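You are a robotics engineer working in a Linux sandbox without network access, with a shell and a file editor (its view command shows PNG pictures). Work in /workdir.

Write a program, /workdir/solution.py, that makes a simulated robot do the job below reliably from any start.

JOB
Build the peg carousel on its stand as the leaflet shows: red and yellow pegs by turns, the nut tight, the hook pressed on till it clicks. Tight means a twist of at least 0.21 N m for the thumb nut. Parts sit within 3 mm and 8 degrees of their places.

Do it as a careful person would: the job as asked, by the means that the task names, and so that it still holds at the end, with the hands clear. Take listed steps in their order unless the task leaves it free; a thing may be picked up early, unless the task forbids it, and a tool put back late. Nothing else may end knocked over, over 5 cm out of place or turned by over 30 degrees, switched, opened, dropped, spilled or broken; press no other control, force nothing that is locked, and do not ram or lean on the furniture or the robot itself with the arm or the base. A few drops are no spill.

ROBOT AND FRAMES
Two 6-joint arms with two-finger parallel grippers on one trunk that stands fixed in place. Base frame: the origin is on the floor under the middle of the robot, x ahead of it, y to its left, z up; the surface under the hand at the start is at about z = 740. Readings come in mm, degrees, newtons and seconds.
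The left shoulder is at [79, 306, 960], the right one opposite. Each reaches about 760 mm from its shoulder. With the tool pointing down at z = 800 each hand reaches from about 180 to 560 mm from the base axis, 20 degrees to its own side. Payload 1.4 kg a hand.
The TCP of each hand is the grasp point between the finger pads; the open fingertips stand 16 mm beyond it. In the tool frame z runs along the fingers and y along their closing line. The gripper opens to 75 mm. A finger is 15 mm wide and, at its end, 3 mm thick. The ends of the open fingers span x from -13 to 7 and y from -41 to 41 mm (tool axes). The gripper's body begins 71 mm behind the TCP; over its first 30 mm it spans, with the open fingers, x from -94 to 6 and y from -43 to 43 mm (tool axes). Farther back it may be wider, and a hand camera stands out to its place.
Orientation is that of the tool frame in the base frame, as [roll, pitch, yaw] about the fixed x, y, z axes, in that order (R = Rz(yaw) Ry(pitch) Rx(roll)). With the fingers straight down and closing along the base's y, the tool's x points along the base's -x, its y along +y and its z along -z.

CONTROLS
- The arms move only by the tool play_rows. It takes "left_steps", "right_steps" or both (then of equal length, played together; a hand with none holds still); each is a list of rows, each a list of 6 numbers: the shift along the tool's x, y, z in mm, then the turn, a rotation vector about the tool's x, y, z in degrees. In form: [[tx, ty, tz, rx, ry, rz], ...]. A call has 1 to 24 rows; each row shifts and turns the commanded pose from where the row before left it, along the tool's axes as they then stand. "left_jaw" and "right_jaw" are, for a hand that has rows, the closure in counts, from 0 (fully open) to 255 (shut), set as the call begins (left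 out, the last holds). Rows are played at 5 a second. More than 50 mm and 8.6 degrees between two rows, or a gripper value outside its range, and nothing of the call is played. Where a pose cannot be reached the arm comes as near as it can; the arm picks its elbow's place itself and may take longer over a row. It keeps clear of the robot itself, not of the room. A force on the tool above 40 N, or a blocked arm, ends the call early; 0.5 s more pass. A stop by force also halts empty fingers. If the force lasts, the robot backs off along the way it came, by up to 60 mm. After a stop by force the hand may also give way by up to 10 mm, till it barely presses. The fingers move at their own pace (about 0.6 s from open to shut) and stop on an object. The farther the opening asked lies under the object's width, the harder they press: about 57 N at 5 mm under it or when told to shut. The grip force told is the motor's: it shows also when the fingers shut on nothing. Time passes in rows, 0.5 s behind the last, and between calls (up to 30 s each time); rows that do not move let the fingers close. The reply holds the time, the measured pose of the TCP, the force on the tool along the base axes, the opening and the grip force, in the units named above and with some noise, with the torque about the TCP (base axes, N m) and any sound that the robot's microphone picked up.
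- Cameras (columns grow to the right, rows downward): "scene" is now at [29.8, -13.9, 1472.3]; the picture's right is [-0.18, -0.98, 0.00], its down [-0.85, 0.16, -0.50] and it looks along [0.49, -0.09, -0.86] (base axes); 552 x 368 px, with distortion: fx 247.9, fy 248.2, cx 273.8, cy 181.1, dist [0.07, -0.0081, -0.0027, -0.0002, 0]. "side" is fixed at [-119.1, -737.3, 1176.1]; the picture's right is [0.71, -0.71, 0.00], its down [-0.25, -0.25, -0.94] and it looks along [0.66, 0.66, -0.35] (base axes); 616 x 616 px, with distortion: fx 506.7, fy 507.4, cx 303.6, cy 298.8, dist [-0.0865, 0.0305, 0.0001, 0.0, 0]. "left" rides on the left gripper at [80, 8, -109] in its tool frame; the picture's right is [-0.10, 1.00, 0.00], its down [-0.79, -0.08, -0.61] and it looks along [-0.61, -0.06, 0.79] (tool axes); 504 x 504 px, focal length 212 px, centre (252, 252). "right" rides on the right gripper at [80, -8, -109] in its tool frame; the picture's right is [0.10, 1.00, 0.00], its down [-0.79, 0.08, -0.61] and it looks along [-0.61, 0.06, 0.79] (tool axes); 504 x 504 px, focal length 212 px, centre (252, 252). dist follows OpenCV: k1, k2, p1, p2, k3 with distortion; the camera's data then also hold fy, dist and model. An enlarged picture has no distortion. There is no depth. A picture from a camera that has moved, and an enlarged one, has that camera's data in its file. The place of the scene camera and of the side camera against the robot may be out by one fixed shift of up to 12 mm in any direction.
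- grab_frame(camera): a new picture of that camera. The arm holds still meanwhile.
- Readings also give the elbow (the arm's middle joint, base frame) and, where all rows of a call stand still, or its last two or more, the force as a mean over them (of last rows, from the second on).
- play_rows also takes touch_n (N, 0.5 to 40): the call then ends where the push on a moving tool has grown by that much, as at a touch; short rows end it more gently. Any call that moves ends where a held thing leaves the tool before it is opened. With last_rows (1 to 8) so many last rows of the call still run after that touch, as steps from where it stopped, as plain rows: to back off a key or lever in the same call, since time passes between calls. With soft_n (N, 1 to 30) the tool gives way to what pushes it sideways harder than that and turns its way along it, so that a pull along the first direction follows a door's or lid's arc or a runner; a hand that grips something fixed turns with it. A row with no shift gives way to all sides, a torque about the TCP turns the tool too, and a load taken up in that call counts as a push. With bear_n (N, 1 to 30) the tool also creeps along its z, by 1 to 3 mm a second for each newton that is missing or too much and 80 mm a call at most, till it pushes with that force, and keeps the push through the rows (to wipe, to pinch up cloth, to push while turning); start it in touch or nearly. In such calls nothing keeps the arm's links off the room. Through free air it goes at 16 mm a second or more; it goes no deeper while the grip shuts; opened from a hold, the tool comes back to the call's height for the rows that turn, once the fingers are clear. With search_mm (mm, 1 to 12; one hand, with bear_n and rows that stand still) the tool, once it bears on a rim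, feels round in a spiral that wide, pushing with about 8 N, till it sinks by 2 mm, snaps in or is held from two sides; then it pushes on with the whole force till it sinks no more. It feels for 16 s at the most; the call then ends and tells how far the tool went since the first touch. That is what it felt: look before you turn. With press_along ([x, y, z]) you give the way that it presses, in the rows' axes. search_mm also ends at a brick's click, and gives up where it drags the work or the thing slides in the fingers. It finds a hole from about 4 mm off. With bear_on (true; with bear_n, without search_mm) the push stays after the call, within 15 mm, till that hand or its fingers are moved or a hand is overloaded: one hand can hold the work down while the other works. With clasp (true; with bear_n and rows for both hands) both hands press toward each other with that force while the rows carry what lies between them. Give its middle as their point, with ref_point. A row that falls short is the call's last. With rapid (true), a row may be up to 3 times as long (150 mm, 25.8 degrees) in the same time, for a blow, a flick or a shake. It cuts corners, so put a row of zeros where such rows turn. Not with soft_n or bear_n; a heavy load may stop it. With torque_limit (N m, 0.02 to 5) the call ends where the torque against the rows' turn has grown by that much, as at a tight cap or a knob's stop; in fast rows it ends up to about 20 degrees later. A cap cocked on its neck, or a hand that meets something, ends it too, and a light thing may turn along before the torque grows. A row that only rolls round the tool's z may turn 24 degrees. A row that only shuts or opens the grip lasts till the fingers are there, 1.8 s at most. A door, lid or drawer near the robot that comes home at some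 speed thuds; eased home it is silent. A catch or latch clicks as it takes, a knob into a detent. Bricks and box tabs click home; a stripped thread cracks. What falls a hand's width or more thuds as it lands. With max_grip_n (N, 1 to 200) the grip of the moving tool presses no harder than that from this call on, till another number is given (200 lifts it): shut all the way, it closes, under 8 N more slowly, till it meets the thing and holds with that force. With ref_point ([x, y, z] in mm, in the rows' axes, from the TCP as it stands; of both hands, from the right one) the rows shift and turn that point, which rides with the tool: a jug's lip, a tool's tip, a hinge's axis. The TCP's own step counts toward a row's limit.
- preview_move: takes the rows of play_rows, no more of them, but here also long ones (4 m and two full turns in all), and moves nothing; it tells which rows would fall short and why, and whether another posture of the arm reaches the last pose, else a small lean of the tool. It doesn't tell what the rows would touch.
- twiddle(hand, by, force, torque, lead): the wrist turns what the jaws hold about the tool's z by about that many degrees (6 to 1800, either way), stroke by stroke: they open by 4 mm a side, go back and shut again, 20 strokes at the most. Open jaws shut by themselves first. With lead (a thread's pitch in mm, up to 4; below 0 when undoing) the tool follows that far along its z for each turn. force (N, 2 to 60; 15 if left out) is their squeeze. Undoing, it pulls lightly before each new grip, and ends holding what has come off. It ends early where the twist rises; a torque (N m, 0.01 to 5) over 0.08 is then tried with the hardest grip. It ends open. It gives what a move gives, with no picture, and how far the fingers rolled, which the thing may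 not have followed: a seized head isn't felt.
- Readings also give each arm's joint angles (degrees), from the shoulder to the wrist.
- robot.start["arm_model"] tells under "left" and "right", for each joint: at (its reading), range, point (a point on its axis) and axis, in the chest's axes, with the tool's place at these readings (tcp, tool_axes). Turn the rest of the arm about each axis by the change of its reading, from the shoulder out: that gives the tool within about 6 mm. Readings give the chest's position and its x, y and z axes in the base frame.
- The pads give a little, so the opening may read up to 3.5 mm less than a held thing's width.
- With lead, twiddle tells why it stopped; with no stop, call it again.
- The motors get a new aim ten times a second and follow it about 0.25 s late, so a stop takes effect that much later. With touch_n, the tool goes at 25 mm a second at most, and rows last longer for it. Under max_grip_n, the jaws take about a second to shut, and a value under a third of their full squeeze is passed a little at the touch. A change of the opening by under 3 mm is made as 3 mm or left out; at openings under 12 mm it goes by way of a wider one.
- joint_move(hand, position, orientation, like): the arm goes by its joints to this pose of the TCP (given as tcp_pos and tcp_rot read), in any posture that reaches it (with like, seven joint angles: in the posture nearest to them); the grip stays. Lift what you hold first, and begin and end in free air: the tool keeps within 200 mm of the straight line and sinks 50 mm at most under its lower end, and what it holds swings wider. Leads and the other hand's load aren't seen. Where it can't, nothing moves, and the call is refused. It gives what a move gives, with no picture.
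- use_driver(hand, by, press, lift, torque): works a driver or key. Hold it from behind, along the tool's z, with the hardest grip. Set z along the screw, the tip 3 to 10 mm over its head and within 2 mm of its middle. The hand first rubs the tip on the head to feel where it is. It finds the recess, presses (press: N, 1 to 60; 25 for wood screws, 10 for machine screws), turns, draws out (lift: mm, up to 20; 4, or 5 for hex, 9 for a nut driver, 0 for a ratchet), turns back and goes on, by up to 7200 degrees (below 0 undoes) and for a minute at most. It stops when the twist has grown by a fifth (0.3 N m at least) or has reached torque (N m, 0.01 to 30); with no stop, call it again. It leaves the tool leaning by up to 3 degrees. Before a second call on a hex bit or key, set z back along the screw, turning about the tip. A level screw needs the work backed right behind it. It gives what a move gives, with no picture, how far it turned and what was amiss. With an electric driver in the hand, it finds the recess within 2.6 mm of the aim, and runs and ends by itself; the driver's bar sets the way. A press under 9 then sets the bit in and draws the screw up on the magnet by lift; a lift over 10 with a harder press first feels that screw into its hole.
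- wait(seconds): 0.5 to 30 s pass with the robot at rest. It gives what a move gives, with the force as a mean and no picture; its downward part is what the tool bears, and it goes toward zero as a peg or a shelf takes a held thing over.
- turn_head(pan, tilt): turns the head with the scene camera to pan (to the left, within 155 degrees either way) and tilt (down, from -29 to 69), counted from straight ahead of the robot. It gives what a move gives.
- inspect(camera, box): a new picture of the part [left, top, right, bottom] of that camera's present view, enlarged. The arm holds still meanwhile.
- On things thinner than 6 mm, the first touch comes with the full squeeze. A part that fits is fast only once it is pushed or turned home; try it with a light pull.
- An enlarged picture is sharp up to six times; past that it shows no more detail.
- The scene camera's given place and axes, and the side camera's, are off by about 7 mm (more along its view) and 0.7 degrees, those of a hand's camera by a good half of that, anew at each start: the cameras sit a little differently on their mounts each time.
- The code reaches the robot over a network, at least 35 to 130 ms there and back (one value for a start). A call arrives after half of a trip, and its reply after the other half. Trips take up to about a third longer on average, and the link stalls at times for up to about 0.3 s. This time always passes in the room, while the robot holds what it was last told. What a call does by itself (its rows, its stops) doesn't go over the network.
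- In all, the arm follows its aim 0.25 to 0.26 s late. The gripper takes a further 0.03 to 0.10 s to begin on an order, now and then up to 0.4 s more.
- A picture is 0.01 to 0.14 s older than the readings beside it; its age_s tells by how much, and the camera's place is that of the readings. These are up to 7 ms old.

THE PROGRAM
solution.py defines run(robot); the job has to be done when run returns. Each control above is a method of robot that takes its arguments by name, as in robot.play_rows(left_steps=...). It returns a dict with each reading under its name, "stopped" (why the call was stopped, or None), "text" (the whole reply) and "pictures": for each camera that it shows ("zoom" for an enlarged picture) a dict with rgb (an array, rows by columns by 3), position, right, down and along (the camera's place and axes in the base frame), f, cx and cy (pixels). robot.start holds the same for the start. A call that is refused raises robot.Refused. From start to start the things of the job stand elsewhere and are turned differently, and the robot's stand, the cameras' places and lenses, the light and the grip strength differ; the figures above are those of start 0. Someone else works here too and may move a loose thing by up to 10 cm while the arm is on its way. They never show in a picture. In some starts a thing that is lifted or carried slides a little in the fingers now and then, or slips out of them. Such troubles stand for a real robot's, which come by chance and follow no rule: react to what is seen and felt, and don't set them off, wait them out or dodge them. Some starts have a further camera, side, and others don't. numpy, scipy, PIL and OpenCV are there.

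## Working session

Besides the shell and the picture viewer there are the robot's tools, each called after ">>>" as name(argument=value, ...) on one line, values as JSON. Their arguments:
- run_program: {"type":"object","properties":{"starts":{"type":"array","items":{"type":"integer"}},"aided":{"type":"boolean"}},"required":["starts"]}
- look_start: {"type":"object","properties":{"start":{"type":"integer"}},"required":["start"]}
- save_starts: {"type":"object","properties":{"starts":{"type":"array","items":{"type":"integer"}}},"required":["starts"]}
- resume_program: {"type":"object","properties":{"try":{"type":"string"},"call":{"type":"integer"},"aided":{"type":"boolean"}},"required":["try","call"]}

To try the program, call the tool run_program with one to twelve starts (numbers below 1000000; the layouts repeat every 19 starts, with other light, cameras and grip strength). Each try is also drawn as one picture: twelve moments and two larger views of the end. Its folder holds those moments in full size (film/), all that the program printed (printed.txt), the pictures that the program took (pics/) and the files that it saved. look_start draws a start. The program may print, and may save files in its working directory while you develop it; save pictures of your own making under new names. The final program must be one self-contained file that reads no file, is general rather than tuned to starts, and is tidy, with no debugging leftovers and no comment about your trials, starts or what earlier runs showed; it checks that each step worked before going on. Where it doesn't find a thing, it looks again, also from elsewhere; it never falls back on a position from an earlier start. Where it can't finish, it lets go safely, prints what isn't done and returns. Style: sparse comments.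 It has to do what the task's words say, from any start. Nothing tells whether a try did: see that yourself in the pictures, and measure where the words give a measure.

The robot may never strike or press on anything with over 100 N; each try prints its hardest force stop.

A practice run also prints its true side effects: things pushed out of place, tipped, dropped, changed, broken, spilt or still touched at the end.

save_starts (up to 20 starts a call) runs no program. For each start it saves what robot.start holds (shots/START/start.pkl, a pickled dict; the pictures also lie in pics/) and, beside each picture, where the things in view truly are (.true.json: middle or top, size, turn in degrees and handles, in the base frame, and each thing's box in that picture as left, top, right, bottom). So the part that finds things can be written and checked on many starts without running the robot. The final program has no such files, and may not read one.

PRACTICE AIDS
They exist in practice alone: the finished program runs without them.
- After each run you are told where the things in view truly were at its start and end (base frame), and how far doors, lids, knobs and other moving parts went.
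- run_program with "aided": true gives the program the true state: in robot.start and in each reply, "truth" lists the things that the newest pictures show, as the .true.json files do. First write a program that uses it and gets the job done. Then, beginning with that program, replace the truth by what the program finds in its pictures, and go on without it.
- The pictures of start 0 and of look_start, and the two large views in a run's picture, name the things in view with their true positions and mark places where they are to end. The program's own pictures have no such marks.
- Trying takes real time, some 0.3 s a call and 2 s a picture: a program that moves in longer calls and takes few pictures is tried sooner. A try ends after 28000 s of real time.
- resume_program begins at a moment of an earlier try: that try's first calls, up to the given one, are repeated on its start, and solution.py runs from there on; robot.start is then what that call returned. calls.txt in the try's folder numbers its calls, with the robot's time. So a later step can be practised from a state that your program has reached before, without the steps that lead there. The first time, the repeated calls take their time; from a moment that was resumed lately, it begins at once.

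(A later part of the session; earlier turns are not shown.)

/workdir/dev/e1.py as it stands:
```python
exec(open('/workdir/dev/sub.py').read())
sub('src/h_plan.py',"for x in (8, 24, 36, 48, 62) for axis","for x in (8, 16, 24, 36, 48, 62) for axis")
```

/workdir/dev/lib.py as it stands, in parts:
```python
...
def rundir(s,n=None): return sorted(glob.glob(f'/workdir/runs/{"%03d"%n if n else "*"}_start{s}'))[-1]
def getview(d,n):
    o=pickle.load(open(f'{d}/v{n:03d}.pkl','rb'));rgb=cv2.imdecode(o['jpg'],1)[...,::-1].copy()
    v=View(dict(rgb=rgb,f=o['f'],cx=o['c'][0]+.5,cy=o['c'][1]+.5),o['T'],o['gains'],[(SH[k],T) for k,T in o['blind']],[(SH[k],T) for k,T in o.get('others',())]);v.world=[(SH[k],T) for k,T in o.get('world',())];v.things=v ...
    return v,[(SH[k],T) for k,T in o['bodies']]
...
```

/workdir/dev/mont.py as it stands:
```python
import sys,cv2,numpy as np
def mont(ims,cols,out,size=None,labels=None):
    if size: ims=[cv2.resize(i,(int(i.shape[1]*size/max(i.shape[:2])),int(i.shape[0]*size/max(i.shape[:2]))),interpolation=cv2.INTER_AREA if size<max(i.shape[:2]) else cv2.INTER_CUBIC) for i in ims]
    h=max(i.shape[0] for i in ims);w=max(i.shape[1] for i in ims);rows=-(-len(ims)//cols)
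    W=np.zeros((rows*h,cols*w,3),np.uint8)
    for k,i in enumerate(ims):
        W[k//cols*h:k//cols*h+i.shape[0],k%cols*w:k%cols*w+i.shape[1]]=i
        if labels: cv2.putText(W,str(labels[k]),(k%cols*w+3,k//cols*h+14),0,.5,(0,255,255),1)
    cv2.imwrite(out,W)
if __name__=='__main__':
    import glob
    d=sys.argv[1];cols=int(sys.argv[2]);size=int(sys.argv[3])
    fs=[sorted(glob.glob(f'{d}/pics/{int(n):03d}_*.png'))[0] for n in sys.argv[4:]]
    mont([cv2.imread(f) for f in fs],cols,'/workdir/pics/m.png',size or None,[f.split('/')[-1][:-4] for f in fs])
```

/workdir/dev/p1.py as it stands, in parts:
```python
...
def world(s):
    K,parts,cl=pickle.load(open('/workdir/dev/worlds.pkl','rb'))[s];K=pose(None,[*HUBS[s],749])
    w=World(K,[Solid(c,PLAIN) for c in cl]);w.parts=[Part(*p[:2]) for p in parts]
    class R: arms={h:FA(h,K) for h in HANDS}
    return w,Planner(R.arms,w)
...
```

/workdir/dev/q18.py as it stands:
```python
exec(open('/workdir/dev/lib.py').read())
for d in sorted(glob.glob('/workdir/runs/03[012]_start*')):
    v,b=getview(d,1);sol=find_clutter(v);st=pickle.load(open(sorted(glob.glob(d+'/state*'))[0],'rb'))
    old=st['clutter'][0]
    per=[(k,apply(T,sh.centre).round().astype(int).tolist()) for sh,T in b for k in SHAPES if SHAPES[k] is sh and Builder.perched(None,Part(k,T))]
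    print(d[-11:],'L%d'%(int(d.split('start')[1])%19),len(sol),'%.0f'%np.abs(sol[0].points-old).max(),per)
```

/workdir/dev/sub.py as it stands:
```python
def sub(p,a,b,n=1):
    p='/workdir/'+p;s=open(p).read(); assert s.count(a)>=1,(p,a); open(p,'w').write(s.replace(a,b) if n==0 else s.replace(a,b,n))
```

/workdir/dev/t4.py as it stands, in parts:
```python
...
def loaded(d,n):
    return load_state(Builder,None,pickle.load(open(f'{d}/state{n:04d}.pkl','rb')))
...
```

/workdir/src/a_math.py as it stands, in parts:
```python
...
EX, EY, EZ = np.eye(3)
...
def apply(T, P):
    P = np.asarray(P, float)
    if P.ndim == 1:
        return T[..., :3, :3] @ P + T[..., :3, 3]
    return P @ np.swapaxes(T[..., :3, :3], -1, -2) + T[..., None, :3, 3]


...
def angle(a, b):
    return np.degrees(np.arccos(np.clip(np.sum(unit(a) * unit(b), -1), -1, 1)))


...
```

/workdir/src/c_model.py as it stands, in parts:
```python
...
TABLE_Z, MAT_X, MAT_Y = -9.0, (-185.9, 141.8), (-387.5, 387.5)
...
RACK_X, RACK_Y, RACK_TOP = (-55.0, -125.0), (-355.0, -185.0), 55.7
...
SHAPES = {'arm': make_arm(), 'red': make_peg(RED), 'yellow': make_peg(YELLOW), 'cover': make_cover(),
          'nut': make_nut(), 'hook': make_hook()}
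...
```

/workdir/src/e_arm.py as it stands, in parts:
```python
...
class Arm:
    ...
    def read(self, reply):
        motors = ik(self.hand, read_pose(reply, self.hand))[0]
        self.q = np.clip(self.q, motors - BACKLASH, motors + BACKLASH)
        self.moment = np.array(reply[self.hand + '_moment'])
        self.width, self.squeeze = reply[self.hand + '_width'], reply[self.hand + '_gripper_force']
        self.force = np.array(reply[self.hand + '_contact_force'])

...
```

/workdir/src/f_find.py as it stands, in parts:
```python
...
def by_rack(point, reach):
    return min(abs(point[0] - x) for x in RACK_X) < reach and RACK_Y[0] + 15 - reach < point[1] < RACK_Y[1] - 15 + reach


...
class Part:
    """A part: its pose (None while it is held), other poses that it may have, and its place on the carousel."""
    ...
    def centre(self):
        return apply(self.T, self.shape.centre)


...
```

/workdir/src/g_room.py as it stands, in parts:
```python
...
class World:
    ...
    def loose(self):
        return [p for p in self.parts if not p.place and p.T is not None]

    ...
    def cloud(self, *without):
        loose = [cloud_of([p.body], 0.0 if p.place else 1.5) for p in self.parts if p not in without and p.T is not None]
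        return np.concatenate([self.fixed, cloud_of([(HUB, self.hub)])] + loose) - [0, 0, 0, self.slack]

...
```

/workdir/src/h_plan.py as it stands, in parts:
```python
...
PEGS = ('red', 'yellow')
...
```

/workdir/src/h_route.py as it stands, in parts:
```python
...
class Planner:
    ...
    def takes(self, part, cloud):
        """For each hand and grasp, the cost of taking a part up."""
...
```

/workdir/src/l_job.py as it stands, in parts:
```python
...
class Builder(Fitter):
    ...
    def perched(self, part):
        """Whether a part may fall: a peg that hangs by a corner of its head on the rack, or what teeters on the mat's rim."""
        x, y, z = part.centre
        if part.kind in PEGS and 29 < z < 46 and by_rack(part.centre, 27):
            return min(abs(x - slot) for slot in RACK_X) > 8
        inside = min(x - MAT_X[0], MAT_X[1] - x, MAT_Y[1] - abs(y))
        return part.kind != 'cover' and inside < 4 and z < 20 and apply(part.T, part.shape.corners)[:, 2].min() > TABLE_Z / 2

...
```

```bash
cd /workdir; export OMP_NUM_THREADS=1; cat dev/lib.py | head -40; cat > dev/q19.py <<'EOF'
exec(open('/workdir/dev/t4.py').read().split("if __name__")[0])
for st in sys.argv[3:]:
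    w=loaded(rundir(sys.argv[1],int(sys.argv[2])),int(st))
    for p in w.world.loose():
        if p.kind in('arm','yellow'):
            print(st,p.kind,p.centre.round(1),'perched',w.perched(p),'low %.1f'%apply(p.T,p.shape.corners)[:,2].min(),p.moves)
            if abs(p.centre[0])>130:
              for slack in range(4):
                w.world.slack=slack
                t=w.planner.takes(p,w.world.cloud(p))
                print('    slack',slack,'%.2f'%t.min(),np.isfinite(t).sum(1))
EOF
python dev/q19.py 71 32 510 531 2>&1 | tail -50; ls runs/032_start71/state* | head -30 | tr '\n' ' '
```

```text
import glob,pickle,sys,json,os
for _f in sorted(glob.glob('/workdir/src/[a-y]_*.py')): exec(compile(open(_f).read(),_f,'exec'))
sys.path.insert(0,'/workdir/dev')
from mont import mont
np.set_printoptions(precision=2,suppress=True,linewidth=170)
I4=np.eye(4)
def draw(v,items,up=1,col=(255,0,255),others=()):
    im=cv2.resize(v.rgb[...,::-1].copy(),None,fx=up,fy=up,interpolation=cv2.INTER_CUBIC)
    for sh,T in items:
        k,_=visible_edges(v,sh,T,list(others)+[b for b in getattr(v,'world',()) if not (b[0] is sh and np.abs(b[1]-T).max()<12)],900)
        for p in v.pixel(apply(T,sh.P[k])): cv2.circle(im,tuple(np.int32(np.round(((p+.5)*up-.5)*16))),10,col,-1,cv2.LINE_AA,4)
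    return im
def pics(run):
    L=pickle.load(open(f'/workdir/runs/{run}/log.pkl','rb'));out=[];last=L[0][2]
    for n,(name,k,r) in enumerate(L):
        if 'left_tcp_pos' in r: last=r
        if name in('inspect','grab_frame'): out.append((n,name,k['camera'],list(r['pictures'].values())[0],last))
    return out,L[0][2]
def load(s):
    o=pickle.load(open(sorted(glob.glob(f'/workdir/runs/01[12]_start{s}/out.pkl'))[-1],'rb'));K=find_kit(o['all'])
    m=mosaic(o['all'],[t for b,t in o['tiles']]);v=View(m,inv(K)@camera_pose(m));g=white_balance(v)
    H,sup,c=fit_camera(v,[(STAND,I4),(HUB,I4)],[],inv(v.T)[:3,3],[(v.T,spread(8,1))],[10,6,3,2,2])
    return o,K,v,sup
HUBS={0:(560,-100),1:(510,-100),8:(510,-100),2:(560,0),9:(560,0),12:(560,0),16:(560,0),3:(510,0),4:(510,50),6:(510,50),7:(510,50),11:(510,50),5:(460,200),10:(510,-50),18:(510,-50),13:(510,100),14:(560,-50),15:(510,150),17:(410,250)}
NAMES={'carousel arm':'arm','hub cover':'cover','red hanging peg':'red','yellow hanging peg':'yellow','thumb nut':'nut','swivel hook':'hook'}
def survey(s):
    o,K,v,sup=load(s);sol,cov=find_clutter(v)
    ign=cov|~area_mask(v,WORK_X,WORK_Y,(TABLE_Z,40))
    known=[(STAND,I4),(HUB,I4)];parts=[]
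    for kind in ('cover','hook','red','yellow','nut','arm'):
        f=find_parts(v,kind,COUNTS[kind],known,ign);parts+=f;known+=[p.body for p in f]
    return o,K,v,sol,parts
def nominal_mount(hand):
    s = 1 if hand == 'left' else -1
    along = unit([-80, -8 * s, 103.6]);right = unit(np.cross(EZ, along)) * -1
    return pose(np.c_[right, np.cross(along, right), along], [80, 8 * s, -109])
def note(*a,**k): pass
SH=dict(SHAPES,STAND=STAND,HUB=HUB,PALM=PALM,F1=FINGERS[1],F0=FINGERS[-1],CAMERA=CAMERA)
def rundir(s,n=None): return sorted(glob.glob(f'/workdir/runs/{"%03d"%n if n else "*"}_start{s}'))[-1]
def getview(d,n):
510 yellow [-184.7 -271.6    8.7] perched False low -5.4 0
    slack 0 0.06 [ 0 29]
    slack 1 0.06 [ 0 32]
    slack 2 0.06 [ 0 35]
    slack 3 0.06 [ 0 39]
510 yellow [ -96.2 -308.7   32.2] perched False low 0.1 0
510 yellow [-124.8 -210.5   37.6] perched False low 5.4 1
510 arm [150.  223.7   9.3] perched True low -1.5 0
    slack 0 inf [0 0]
    slack 1 inf [0 0]
    slack 2 3.03 [12  0]
    slack 3 2.68 [32  0]
531 yellow [ -96.4 -308.5   32.3] perched False low 0.1 0
531 yellow [-124.7 -210.5   37.5] perched False low 5.3 1
531 yellow [-184.7 -271.6    8.7] perched False low -5.4 0
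    slack 0 0.06 [ 0 29]
    slack 1 0.06 [ 0 32]
    slack 2 0.06 [ 0 35]
    slack 3 0.06 [ 0 39]
531 arm [167.4 223.8   0.1] perched False low -9.1 0
    slack 0 inf [0 0]
    slack 1 inf [0 0]
    slack 2 inf [0 0]
    slack 3 3.51 [14  0]
runs/032_start71/state0033.pkl runs/032_start71/state0071.pkl runs/032_start71/state0091.pkl runs/032_start71/state0110.pkl runs/032_start71/state0119.pkl runs/032_start71/state0155.pkl runs/032_start71/state0198.pkl runs/032_start71/state0312.pkl runs/032_start71/state0371.pkl runs/032_start71/state0394.pkl runs/032_start71/state0438.pkl runs/032_start71/state0444.pkl runs/032_start71/state0447.pkl runs/032_start71/state0468.pkl runs/032_start71/state0510.pkl runs/032_start71/state0522.pkl runs/032_start71/state0531.pkl runs/032_start71/state0538.pkl runs/032_start71/state0545.pkl runs/032_start71/state0552.pkl runs/032_start71/state0559.pkl runs/032_start71/state0566.pkl runs/032_start71/state0573.pkl runs/032_start71/state0580.pkl runs/032_start71/state0587.pkl runs/032_start71/state0594.pkl runs/032_start71/state0601.pkl runs/032_start71/state0608.pkl runs/032_start71/state0615.pkl runs/032_start71/state0622.pkl 
```

```bash
cd /workdir; export OMP_NUM_THREADS=1; timeout 550 python dev/q18.py 2>&1 | cut -c1-220
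```

```text
030_start20 L1 2 1 [('yellow', [-150, -275, 32])]
030_start21 L2 2 1 [('yellow', [-147, -359, 32]), ('yellow', [-98, -277, 32])]
030_start23 L4 2 0 [('yellow', [-109, -234, 37])]
030_start24 L5 2 2 [('red', [-81, -338, 32]), ('arm', [147, 347, 5])]
030_start26 L7 2 2 []
030_start27 L8 2 1 []
030_start28 L9 2 1 [('red', [-75, -189, 37])]
030_start30 L11 2 5 []
030_start33 L14 2 5 [('yellow', [-184, -272, 9]), ('yellow', [-100, -206, 32]), ('arm', [149, 224, 9])]
030_start34 L15 2 7 [('yellow', [-145, -176, 32])]
030_start35 L16 2 1 [('yellow', [-103, -231, 32])]
030_start37 L18 2 0 [('red', [-76, -273, 32]), ('yellow', [-151, -346, 32])]
031_start38 L0 2 0 [('red', [-75, -189, 37]), ('yellow', [-145, -314, 37])]
031_start41 L3 2 2 [('yellow', [-142, -191, 37]), ('arm', [160, 320, 5])]
031_start43 L5 2 6 [('red', [-81, -338, 32]), ('arm', [146, 346, 5])]
031_start44 L6 2 1 []
031_start45 L7 2 1 []
031_start46 L8 2 0 [('red', [-34, -268, 32])]
031_start48 L10 2 1 []
031_start50 L12 2 4 [('red', [-35, -363, 32]), ('red', [-100, -267, 32])]
031_start51 L13 2 1 [('red', [-31, -255, 32]), ('yellow', [-81, -315, 32]), ('yellow', [-144, -174, 32])]
031_start52 L14 2 4 [('yellow', [-100, -206, 32]), ('arm', [149, 223, 9])]
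031_start55 L17 2 7 [('yellow', [-145, -360, 32]), ('yellow', [-151, -182, 32])]
031_start56 L18 2 1 [('red', [-76, -273, 32]), ('yellow', [-151, -346, 32])]
032_start58 L1 2 2 [('yellow', [-150, -275, 32])]
032_start59 L2 2 1 [('red', [-82, -190, 32]), ('yellow', [-147, -359, 32])]
032_start61 L4 2 1 [('yellow', [-108, -234, 37])]
032_start65 L8 2 2 [('red', [-41, -267, 36])]
032_start66 L9 2 0 [('red', [-77, -188, 41])]
032_start68 L11 2 1 []
032_start69 L12 2 0 [('red', [-33, -364, 32]), ('red', [-100, -267, 32])]
032_start70 L13 2 3 [('red', [-29, -256, 32]), ('yellow', [-144, -174, 32]), ('yellow', [-81, -315, 32])]
032_start71 L14 2 3 [('yellow', [-99, -207, 32]), ('arm', [149, 223, 9])]
032_start72 L15 2 2 [('yellow', [-145, -176, 32])]
032_start73 L16 2 1 [('yellow', [-102, -231, 32])]
032_start74 L17 2 9 [('yellow', [-144, -356, 36]), ('yellow', [-148, -181, 32])]
```

```bash
cd /workdir; export OMP_NUM_THREADS=1; cat > dev/q20.py <<'EOF'
exec(open('/workdir/dev/lib.py').read())
rows=[]
for d in sorted(glob.glob('/workdir/runs/03[012]_start*')):
    v,b=getview(d,1);L=int(d.split('start')[1])%19
    for sh,T in b:
        for k in SHAPES:
            if SHAPES[k] is sh and k!='cover':
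                p=Part(k,T);x,y,z=p.centre
                dd=min(abs(x-s) for s in RACK_X)
                if k in PEGS and 27<z<46 and by_rack(p.centre,27) and dd>8: rows.append((L,k,round(x),round(y),d[-11:],'z %.1f d %.0f lean %.0f yaw %.0f'%(z,dd,angle(T[:3,2],EZ),np.degrees(np.arctan2(T[1,0],T[0,0]))%180)))
                inside = min(x - MAT_X[0], MAT_X[1] - x, MAT_Y[1] - abs(y))
                if inside<6 and inside>-25: rows.append((L,k,round(x),round(y),d[-11:],'RIM z %.1f inside %.0f low %.1f'%(z,inside,apply(T,sh.corners)[:,2].min())))
for r in sorted(rows): print(*r)
EOF
timeout 550 python dev/q20.py; grep -n "def by_rack" -A6 src/f_find.py; grep -n "perched" -A8 dev/src_031/l_job.py | head -30
```

```text
0 arm 143 294 031_start38 RIM z 9.3 inside -1 low -9.5
0 red -75 -189 031_start38 z 36.9 d 20 lean 3 yaw 58
0 yellow -145 -314 031_start38 z 37.4 d 20 lean 5 yaw 138
1 yellow -150 -275 030_start20 z 32.2 d 25 lean 1 yaw 98
1 yellow -150 -275 032_start58 z 32.1 d 25 lean 0 yaw 98
2 red -82 -190 032_start59 z 31.9 d 27 lean 1 yaw 47
2 red -28 -389 032_start59 RIM z 31.8 inside -2 low -0.4
2 red -22 -394 030_start21 RIM z 23.6 inside -7 low -8.5
2 yellow -147 -359 030_start21 z 32.1 d 22 lean 0 yaw 176
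2 yellow -147 -359 032_start59 z 31.8 d 22 lean 0 yaw 176
2 yellow -98 -277 030_start21 z 32.1 d 27 lean 0 yaw 176
3 arm 160 320 031_start41 RIM z 5.1 inside -18 low -2.5
3 yellow -142 -191 031_start41 z 37.2 d 17 lean 4 yaw 100
4 yellow -140 -383 030_start23 RIM z 32.0 inside 4 low -0.2
4 yellow -140 -383 032_start61 RIM z 32.0 inside 5 low -0.2
4 yellow -109 -234 030_start23 z 37.3 d 16 lean 2 yaw 90
4 yellow -108 -234 032_start61 z 37.3 d 17 lean 2 yaw 91
5 arm 146 346 031_start43 RIM z 4.8 inside -4 low -4.2
5 arm 147 347 030_start24 RIM z 4.7 inside -5 low -3.7
5 red -81 -338 030_start24 z 32.1 d 26 lean 0 yaw 117
5 red -81 -338 031_start43 z 32.1 d 26 lean 0 yaw 117
5 yellow -180 -263 030_start24 RIM z 32.0 inside 6 low -0.1
5 yellow -180 -263 031_start43 RIM z 31.9 inside 6 low -0.2
6 arm 160 347 031_start44 RIM z 7.4 inside -18 low -9.2
7 arm 137 359 030_start26 RIM z 4.1 inside 5 low -8.3
7 arm 137 359 031_start45 RIM z 4.1 inside 5 low -8.4
8 red -41 -267 032_start65 z 35.7 d 14 lean 14 yaw 89
8 red -34 -268 031_start46 z 31.7 d 21 lean 1 yaw 90
9 arm 147 291 030_start28 RIM z 4.4 inside -5 low -8.0
9 arm 147 291 032_start66 RIM z 3.8 inside -6 low -8.8
9 red -77 -188 032_start66 z 41.3 d 22 lean 2 yaw 126
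9 red -75 -189 030_start28 z 37.4 d 20 lean 1 yaw 125
9 yellow -182 -286 030_start28 RIM z 32.1 inside 4 low -0.1
9 yellow -182 -286 032_start66 RIM z 32.1 inside 4 low -0.1
10 arm 153 240 031_start48 RIM z 7.5 inside -11 low -9.4
12 arm 159 284 031_start50 RIM z 3.8 inside -17 low -8.7
12 arm 159 284 032_start69 RIM z 3.6 inside -17 low -8.9
12 red -100 -267 031_start50 z 32.0 d 25 lean 0 yaw 92
12 red -100 -267 032_start69 z 32.1 d 25 lean 2 yaw 90
12 red -35 -363 031_start50 z 31.8 d 20 lean 0 yaw 178
12 red -33 -364 032_start69 z 32.1 d 22 lean 4 yaw 3
13 red -31 -255 031_start51 z 32.1 d 24 lean 1 yaw 77
13 red -29 -256 032_start70 z 31.9 d 26 lean 6 yaw 75
13 yellow -144 -174 031_start51 z 31.8 d 19 lean 0 yaw 150
13 yellow -144 -174 032_start70 z 31.8 d 19 lean 0 yaw 150
13 yellow -81 -315 031_start51 z 32.1 d 26 lean 0 yaw 107
13 yellow -81 -315 032_start70 z 31.9 d 26 lean 0 yaw 107
14 arm 149 223 031_start52 RIM z 9.3 inside -7 low -0.7
14 arm 149 223 032_start71 RIM z 9.4 inside -7 low -0.5
14 arm 149 224 030_start33 RIM z 8.7 inside -7 low -1.8
14 yellow -184 -272 030_start33 RIM z 8.6 inside 2 low -4.5
14 yellow -184 -272 031_start52 RIM z 8.4 inside 2 low -5.0
14 yellow -184 -272 032_start71 RIM z 8.7 inside 2 low -4.8
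14 yellow -100 -206 030_start33 z 32.0 d 25 lean 0 yaw 107
14 yellow -100 -206 031_start52 z 32.1 d 25 lean 0 yaw 107
14 yellow -99 -207 032_start71 z 31.9 d 26 lean 3 yaw 105
15 yellow -145 -176 030_start34 z 32.1 d 20 lean 0 yaw 123
15 yellow -145 -176 032_start72 z 32.1 d 20 lean 0 yaw 123
16 yellow -103 -231 030_start35 z 32.1 d 22 lean 0 yaw 5
16 yellow -102 -231 032_start73 z 31.7 d 23 lean 0 yaw 9
17 yellow -151 -182 031_start55 z 32.0 d 26 lean 0 yaw 176
17 yellow -148 -181 032_start74 z 32.1 d 23 lean 5 yaw 175
17 yellow -145 -360 031_start55 z 32.1 d 20 lean 1 yaw 131
17 yellow -144 -356 032_start74 z 35.8 d 19 lean 6 yaw 132
18 red -76 -273 030_start37 z 32.1 d 21 lean 0 yaw 178
18 red -76 -273 031_start56 z 32.0 d 21 lean 0 yaw 176
18 red -70 -388 030_start37 RIM z 31.9 inside -1 low -0.3
18 red -70 -388 031_start56 RIM z 31.8 inside -1 low -0.5
18 yellow -151 -346 030_start37 z 32.1 d 26 lean 1 yaw 71
18 yellow -151 -346 031_start56 z 32.0 d 26 lean 0 yaw 71
33:def by_rack(point, reach):
34-    return min(abs(point[0] - x) for x in RACK_X) < reach and RACK_Y[0] + 15 - reach < point[1] < RACK_Y[1] - 15 + reach
35-
36-
37-def white_balance(view):
38-    mat = view.mat_colours()
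39-    if len(mat) > 12:
48:    def perched(self, part):
49-        """Whether a peg hangs by a corner of its head on the outside of the rack, from where it may fall."""
50-        x, y, z = part.centre
51-        return part.kind in PEGS and 35 < z < 42 and 8 < min(abs(x - slot) for slot in RACK_X) < 27 and RACK_Y[0] - 12 < y < RACK_Y[1] + 12
52-
53-    def shut_in(self, part):
54-        """Whether the growing carousel would make a part hard to get at."""
55-        if np.hypot(*part.centre[:2]) > 260:
56-            return False
--
64:        for part in itertools.chain(filter(self.perched, loose), filter(self.shut_in, loose)):
65-            leg = self.plan(part, part.kind != 'arm')
66-            if leg.cost < NEVER:
67-                self.move(part, leg, part.kind != 'arm')
68-                return True
69-        return False
70-
71-    def free(self, part):
72-        """Help a part that can't be taken: put a neighbour aside or slide it. Returns whether anything was tried."""
```

```bash
cd /workdir; export OMP_NUM_THREADS=1; python - <<'EOF'
exec(open('/workdir/dev/sub.py').read())
sub('src/l_job.py',"by_rack(part.centre, 27):","by_rack(part.centre, 27 if z > 34.5 else 21.5):")
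sub('src/l_job.py',"inside < 4 and z < 20 and apply(part.T, part.shape.corners)[:, 2].min() > TABLE_Z / 2","inside < 4 and 7 < z < 20 and apply(part.T, part.shape.corners)[:, 2].min() > TABLE_Z + 2")
EOF
cat dev/mk.sh dev/full.py dev/final.sh dev/xp.py; cat src/k_fasten.py
```

```text
#!/bin/bash
# [LIMIT=s] mk.sh exp.py [state.pkl]: build solution.py from src + experiment
cd /workdir; cat src/[a-l]_*.py dev/xp.py $1 | sed "s/@LIMIT@/${LIMIT:-6000}/" > solution.py
if [ -n "$2" ]; then python3 -c "
import base64,sys
print('STATE = pickle.loads(__import__(\"base64\").b64decode(%r))' % base64.b64encode(open('$2','rb').read()))" >> solution.py; fi
python3 -m py_compile solution.py


def run(robot):
    global LIMIT
    LIMIT = @LIMIT@
    try:
        if 'STATE' in globals():
            w = load_state(Builder, robot, STATE)
        else:
            w = _LOG['w'] = Builder(robot)
            w.begin()
        w.build()
    except Exception:
        note(traceback.format_exc())
    note('UNDONE', w.undone())
    print('UNDONE', w.undone())
#!/bin/bash
cd /workdir; cat src/[a-m]_*.py | grep -v '#DBG$' | sed 's/^#FIN//' > solution.py; python3 -m py_compile solution.py; wc -l solution.py


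import pickle, traceback
np.set_printoptions(precision=2, suppress=True, linewidth=200)
_T0, LIMIT = time.time(), 9999
_LOG = {'f': None, 'n': 0, 'rig': None}


def note(*a, view=None, bodies=(), views=()):
    if _LOG['f'] is None:
        _LOG['f'] = open('out.txt', 'w')
    tag = ''
    for view in [view] * (view is not None) + list(views):
        _LOG['n'] += 1
        tag += ' [v%03d]' % _LOG['n']
        im = np.clip(view.rgb, 0, 255).astype(np.uint8)[..., ::-1].copy()
        names = {id(s): k for k, s in dict(SHAPES, STAND=STAND, HUB=HUB, PALM=PALM, F1=FINGERS[1], F0=FINGERS[-1], CAMERA=CAMERA).items()}
        pickle.dump(dict(jpg=cv2.imencode('.jpg', im, [1, 96])[1], f=view.f, c=view.c, T=view.T, gains=view.gains,
                         blind=[(names[id(s)], T) for s, T in view.blind], others=[(names[id(s)], T) for s, T in view.others],
                         world=[(names[id(s)], T) for s, T in _LOG['w'].world.bodies()] if _LOG['w'].world else [], bodies=[(names[id(s)], T) for s, T in bodies]),
                    open('v%03d.pkl' % _LOG['n'], 'wb'))
    rig = _LOG['rig']
    print('%d %.0fs' % (rig.count, getattr(rig, 'last', {}).get('time_s', 0)) if rig else '', *a, tag, file=_LOG['f'], flush=True)


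_call = Rig.call


def _counted(self, name, **k):
    _LOG['rig'] = self
    self.count = getattr(self, 'count', 0) + 1
    t0 = time.time()
    r = _call(self, name, **k)
    if 'c' not in _LOG:
        _LOG['c'] = open('calls.pkl', 'wb')
    pickle.dump(dict(n=self.count, name=name, k=k, t0=t0, t1=time.time(), aim={h: a.aim for h, a in self.arms.items()},
                     r={a: b for a, b in r.items() if a != 'pictures'}), _LOG['c'])
    _LOG['c'].flush()
    if 'left_tcp_pos' in r:
        self.last = r
    odd = [l for l in r.get('text', '').split('\n') if any(x in l.lower() for x in ('sound', 'click', 'thud', 'short', 'crack', 'hear'))]
    if r.get('stopped') or odd:
        note('!!', name, r.get('stopped'), odd)
    return r


Rig.call = _counted


def save_state(w):
    st = dict(kit=w.rig.kit, frame=w.frame, scene=(w.scene.T, w.scene.gains), hub=w.world.hub, clutter=[s.points for s in w.world.clutter[:-1]],
              parts=[dict((k, v) for k, v in p.__dict__.items() if k != 'shape') for p in w.world.parts], count=w.rig.count, failed=w.planner.failed,
              reply={k: v for k, v in w.rig.last.items() if k != 'pictures'},
              extra={k: v for k, v in w.__dict__.items() if isinstance(v, (int, float, bool, str, set, np.ndarray))},
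              duds=w.duds, last_seen=None,
              arms={h: dict(cal=a.cal.__dict__, held=w.world.parts.index(a.held) if a.held else None,
                            rest={k: v for k, v in a.__dict__.items() if k not in ('cal', 'held', 'rig')}) for h, a in w.arms.items()})
    pickle.dump(st, open('state%04d.pkl' % w.rig.count, 'wb'))
    note('STATE', w.rig.count, 'real %.0f' % (time.time() - _T0))
    if time.time() - _T0 > LIMIT:
        raise TimeoutError


def load_state(cls, robot, st):
    class Fake:
        Refused = robot.Refused if robot else Trouble
        start = dict(st['reply'], pictures={h: dict(right=EX, down=EY, along=EZ, position=ORIGIN, f=1, cx=1, cy=1, rgb=np.zeros((2, 2, 3))) for h in HANDS + ('scene',)})
    w = cls(Fake)
    w.rig.robot, w.rig.kit, w.frame, w.rig.count, w.rig.last = robot, st['kit'], st['frame'], st['count'], st['reply']
    w.__dict__.update(st['extra'])
    w.scene = type('S', (), dict(T=st['scene'][0], gains=st['scene'][1]))
    w.world = World(st['kit'], [Solid(p, PLAIN) for p in st['clutter']])
    w.world.hub = st['hub']
    w.head = st['kit'] @ w.scene.T if w.head is None else w.head
    w.planner = Planner(w.arms, w.world)
    w.planner.failed, w.duds = st['failed'], st.get('duds', w.duds)
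    _LOG['w'] = w
    for d in st['parts']:
        p = Part(d['kind'], STILL)
        p.__dict__.update(d)
        w.world.parts.append(p)
    for h, d in st['arms'].items():
        a = w.arms[h]
        a.__dict__.update(d['rest'])
        a.cal.__dict__.update(d['cal'])
        a.held = None if d['held'] is None else w.world.parts[d['held']]
    _LOG['rig'] = w.rig
    return w


# ---------------------------------------------------------------- fitting parts

# The point of a part that goes in first, how far it goes in, and how well it has to be aimed.
MATE = {'arm': (0, 0, -10.4), 'red': (0, 0, -50), 'yellow': (0, 0, -50), 'cover': (0, 0, 0), 'nut': (0, 0, 0), 'hook': (0, 0, 0)}
ENTRY = {'arm': 10.4, 'red': 50.2, 'yellow': 50.2, **{kind: STUD_TOP - z for kind, z in STACK.items()}}
SLACK = {'arm': 0.35, 'red': 0.7, 'yellow': 0.7, 'cover': 0.45, 'nut': 0.45, 'hook': 0.4}
# A part feels for its hole on a line through it: how far out, how high over the rim, and the push outward and up.
SWEEP = np.array([(-2, 2.5, 0, 0), (-2, 1.2, 0, 0), (-2, 0, 0, 0), (-2, -0.8, 0, -1.5), (-2, -0.8, 0.5, -3), (-1.2, -0.8, 1.2, -3.5),
                  (-0.4, -0.8, 1.2, -3.5), (0.4, -0.8, 1.2, -3.5), (1.2, -0.8, 1.2, -3.5), (2, -0.8, 1.2, -3.5)])
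DIP = np.array([(0, high, 0, 0) for high in np.linspace(2.5, -7.5, 7)])
# How high over its place a part stays till it is screwed or pressed home.
PROUD = {'nut': 8.7, 'hook': 3.0}
PITCH, TWIST, WRIST_FRICTION = 1.5, 0.29, 0.08


def nut_grip(tilt):
    """A grip that keeps the fingertips above the nut's underside."""
    R = rot(EY, tilt) @ DOWN
    return pose(R, [0, 0, 2.2 + 6 * abs(R[2, 0])] - R @ [1, 0, TIP])


def angles(first, last):
    return np.linspace(first, last, int(abs(last - first) / 8) + 2)[1:]


class Fitter(Handler):
    """Fits parts to the carousel, screws the nut down and presses the hook home."""

    def seat(self, place, seat):
        """Where a pose on the ideal carousel lies on the real one. A seat with no place is one in the rack."""
        base = self.socket(place)
        return (base.T @ inv(PLACES['arm'][base.place][0]) if base else self.world.hub if place else STILL) @ seat

    def sight(self, eyes, place, seat):
        """Look at the part in the last of some hands and at its place. Returns the tool's pose for the part to sit there."""
        arm = eyes[-1]
        part = arm.held
        mouth = apply(self.seat(place, seat), MATE[part.kind]) + EZ * ENTRY[part.kind]
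        views = self.anchored(eyes, place, np.r_[apply(arm.load(), part.shape.corners), round_about(mouth, 12)], [(part.shape, arm.load())])
        if not self.see_held(arm, views):
            raise Trouble(f'a {part.kind} is not seen in the fingers')
        return self.seat(place, seat) @ arm.grip

    def hover(self, arm, place, seat):
        """Bring the held part over its place, and the other hand to watch. Returns the hands that see it."""
        part, other, T = arm.held, self.other(arm), self.seat(place, seat)
        self.park(other)
        q, margin = arm.joints(shifted(np.array([T] * 3), np.c_[HOVER[part.kind] + np.array([20, 10, 0])] * EZ) @ arm.grip)
        self.travel(arm, q[np.r_[margin[:2] > 1, True].argmax()])
        self.see_held(arm)
        q, margin = arm.joints(shifted(T, EZ * HOVER[part.kind]) @ arm.grip)
        if margin > 0 and self.room(arm, q[None])[0] > 2:
            arm.line(arm.tool(q))
        self.look(arm)
        mouth = apply(T, MATE[part.kind]) + EZ * ENTRY[part.kind]
        points = np.r_[apply(arm.load(), SKINS[part.shape][::30]), round_about(mouth + 8 * EZ, 5)]
        watched = self.watch(other, points, self.world.bodies(), mouth - (arm.tool() @ arm.mount)[:3, 3])
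        return [other, arm][not watched:]

    def lower(self, eyes, place, seat, target, drop):
        """Try the held part in its place, and lower it to the end if it goes in. Returns whether it did, and its height."""
        arm = eyes[-1]
        kind = arm.held.kind

        def off(T):
            return offset_from(arm.tool(), T, apply(inv(arm.grip), MATE[kind]))[:3]

        point, steps, axes = apply(inv(arm.grip), MATE[kind]), DIP if kind in PEGS else SWEEP, np.array([arm.outward(target), EZ])
        path = shifted(np.array([target] * len(steps)), steps[:, :2] @ axes + ENTRY[kind] * EZ)
        arm.line(path[0], step=4)
        left = arm.settle(path[0], point, near=(0.9, SLACK[kind], 1.2), lean=0.8)
        e0 = offset_from(arm.tool(), path[0], point)  #DBG
        if left > 6:
            note('held back', e0)  #DBG
            return False, off(target)[2]
        arm.follow([q + arm.lead(q, point, push @ axes) for q, push in zip(arm.joints(path[1:])[0], steps[1:, 2:])], free=False)
        e1 = offset_from(arm.tool(), target, point)  #DBG
        target = self.sight(eyes, place, seat)
        note('enter', place, 'left %.1f' % left, 'q2 %.0f' % arm.q[2], axes[0][:2], e0[:3], e1[:3], offset_from(arm.tool(), target, apply(inv(arm.grip), MATE[kind])), arm.force)  #DBG
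        if off(target)[2] > ENTRY[kind] - 2.5 or np.hypot(*off(target)[:2]) > 6:
            return False, off(target)[2]
        arm.line(shifted(target, EZ * (drop if kind in PEGS else -2.0)), step=3, free=False)
        if abs(off(target)[2] - drop) > 2.5:
            target = self.sight(eyes, place, seat)
        note('down', offset_from(arm.tool(), target, apply(inv(arm.grip), MATE[kind])), arm.force)  #DBG
        return off(target)[2] < PROUD.get(kind, drop) + 4.5 and np.hypot(*off(target)[:2]) < 6, off(target)[2]

    def fit(self, arm, place, seat, drop):
        """Put the held part in its place, let go and see that it sits. Returns False if its grip won't do for that."""
        part, planned = arm.held, self.seat(place, seat) @ arm.grip
        with self.trying(arm, planned):
            eyes = self.hover(arm, place, seat)
            for attempt in range(7):
                target = self.sight(eyes, place, seat)
                low = shifted(target, EZ * drop)[None]
                if gripper_room(low, arm.width, self.world.fitting_cloud(part))[0] < 0 or arm.joints(low)[1] < 0 or gap(planned, target)[1] > 25:
                    note('poor grip', gap(planned, target), gripper_room(low, arm.width, self.world.cloud()), arm.joints(low)[1])  #DBG
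                    self.planner.failed[arm.hand].append(target)
                    arm.line(shifted(arm.tool(), EZ * 12))
                    return False
                search = SLACK[part.kind] * min(attempt // 2, 2) * (rot(EZ, 137.5 * attempt) @ EX)
                entered, high = self.lower(eyes, place, seat, shifted(target, search), drop)
                if entered or self.caught(part.kind, arm.load()):
                    break
                arm.line(shifted(arm.tool(), EZ * (ENTRY[part.kind] + 5 - min(high, ENTRY[part.kind]))), step=2)
            else:
                raise Trouble(f'a {part.kind} does not go in')
            if part.kind == 'hook':
                part.fast = self.press_home(arm)
            self.release(arm, shifted(self.seat(place, seat), EZ * high * (part.kind == 'nut')), place)
            if not self.sits(part, eyes):
                raise Trouble(f'a {part.kind} does not sit')
        return True

    def bear(self, arm, point, forces):
        """Bear down with a point of the tool, with each of some forces in turn."""
        lead = arm.lead(arm.q, point, -EZ)
        arm.play([arm.q + lead * f + np.where(lead > 0, arm.lag[1], arm.lag[0]) * np.minimum(np.abs(lead) * f, 1) for f in forces])

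    def press_home(self, arm):
        """Press the held hook down. Returns whether it clicked."""
        point = inv(arm.grip)[:3, 3]
        T0 = arm.tool()  #DBG
        with contextlib.suppress(Trouble):
            for force in range(6, 34, 3):
                self.bear(arm, point, [force - 2, force - 1, force])
                note('press', force, offset_from(arm.tool(), T0, point), arm.force, arm.moment)  #DBG
                if self.rig.clicks:
                    break
            self.bear(arm, point, [force * 0.6, force * 0.3, 0])
        return self.rig.clicks > 0

    def best_stroke(self):
        """The hand and grip that turn the nut farthest in one go, with the first and the last angle."""
        yaws, cloud, best = np.arange(-360.0, 360, 5), self.world.cloud(), (-NEVER, None)
        for arm in self.arms.values():
            for tilt in np.arange(-45, 46, 5):
                T = pose(rot(EZ, yaws), apply(self.world.hub, EZ * STACK['nut'])) @ nut_grip(tilt)
                q, margin = arm.joints(T)
                fine = (margin > 5) & (arm.joints(shifted(T, 40 * EZ))[1] > 0) & (self.world.wrist_room(arm.hand, q) > 15)
                if fine.any():
                    fine[fine] = gripper_room(shifted(T[fine], 6 * EZ), 46, cloud) > 3
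                for first, last in np.flatnonzero(np.diff(np.r_[0, fine, 0])).reshape(-1, 2):
                    failures = sum(unlike(T[first:last], X).min() < 0.5 for X in self.planner.failed[arm.hand])
                    worth = min(yaws[last - 1] - yaws[first], 190) - abs(tilt) - 2 * max(50 - q[last - 1, 2], 0) - 40 * failures
                    if last - first > 6:
                        best = max(best, (worth, (arm, nut_grip(tilt), yaws[last - 1], yaws[first])), key=lambda b: b[0])
        if best[1] is None:
            raise Trouble('no hand can turn the nut')
        return best[1]

    def see_nut(self, arm, nut):
        """Find how high the nut is on the stud. Returns whether it was seen."""
        self.look(arm)
        seen = self.refit(nut, [self.zoom(arm, round_about(nut.centre, 20))], spread([1, 1, 3], 1))
        nut.T = pose(None, nut.T[:3, 3])
        return seen

    def tighten(self, nut):
        """Run the nut down with a light grip, then twist it tight in small steps."""
        arm, grip, first, last = self.best_stroke()
        note('stroke', arm.hand, to_vec(grip), first, last)  #DBG

        def at(yaws, sink=0.0):
            return shifted(pose(rot(EZ, yaws), nut.T[:3, 3]) @ grip, np.multiply.outer(-np.asarray(sink), EZ))

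        self.park(self.other(arm))
        with self.trying(arm, at(first)):
            arm.jaw(46)
            self.travel(arm, arm.joints(at(first, -30))[0])
            self.see_nut(arm, nut)
            arm.line(at(first), step=5)
            force, before, unseen, stiff = 40, np.inf, 0, False
            for _ in range(60):
                unseen = 0 if self.see_nut(arm, nut) else unseen + 1
                left = nut.T[2, 3] - STACK['nut']
                firm, before = stiff or left < 1.0 or (left < 1.8 and before - left < 0.15), left
                if unseen > 2 or not any(arm.settle(at(first), near=(1.0, 1.0, 0.7), lean=1.0) < most for most in (1.5, 2.5, 3.5)):
                    raise Trouble('the fingers do not get round the nut')
                e0 = offset_from(arm.tool(), at(first), ORIGIN)  #DBG
                arm.jaw(0, force if firm else 10)
                note('regrip', 'gap %.2f' % left, firm, e0, offset_from(arm.tool(), at(first), ORIGIN), arm.width, arm.squeeze)  #DBG
                if firm:
                    twist, end = self.twist(arm, at, first, last)
                    force = min(force + 10, 80) if twist > 0.12 else force
                else:
                    twist, (stiff, end) = 0, self.spin(arm, at, first, max(last, first - (left - 0.4) / PITCH * 360))
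                arm.jaw(46)
                if twist >= TWIST:
                    arm.line(shifted(arm.tool(), 30 * EZ), step=6)
                    for part in self.world.parts:
                        part.fast |= bool(part.place)
                    return
                nut.T = shifted(nut.T, -EZ * min((first - end) / 360 * PITCH, max(left, 0)))
                arm.follow(arm.joints(at(angles(end, first), -1.0))[0])
            raise Trouble('the nut does not get tight')

    def spin(self, arm, at, first, last):
        """Turn the lightly gripped nut in one go. Returns whether it was too stiff for that, and the angle reached."""
        yaws = angles(first, last)
        path = arm.joints(at(yaws, (first - yaws) / 360 * PITCH))[0]
        try:
            arm.follow([q + arm.lead(q, ORIGIN, -2.0 * EZ) for q in path], free=False)
        except Trouble:
            return True, yaws[np.abs(path - arm.q).sum(1).argmin()]
        note('turned', first - last, offset_from(arm.tool(), at(last), ORIGIN), arm.force, arm.moment, arm.width)  #DBG
        return False, last

    def twist(self, arm, at, yaw, last):
        """Turn the gripped nut step by step. Returns the twist that it stood, beyond the wrist's friction, and the angle."""
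        felt, most = [0.0, 0.0], 0.0
        while yaw > last + 3 and most < TWIST and most - max(felt[-4:]) < 0.08:
            yaw = max(yaw - (10 if max(felt[-2:]) < 0.1 and len(felt) > 4 else 3.5), last)
            try:
                arm.follow([arm.joints(at(yaw))[0]], free=False)
            except Trouble:
                return max(most, 0.15), yaw
            felt.append(arm.moment[2] - WRIST_FRICTION)
            most = max(most, np.mean(felt[-3:]))
            note('twist', yaw, '%.2f' % felt[-1], offset_from(arm.tool(), at(yaw), ORIGIN), arm.width)  #DBG
        return most, yaw
```

```bash
cd /workdir; LIMIT=7000 dev/mk.sh dev/full.py; rm -rf dev/src_033; cp -r src dev/src_033; df -h /workdir | tail -1
```

```text
/dev/vda        252G  4.4G   77G   6% /
```

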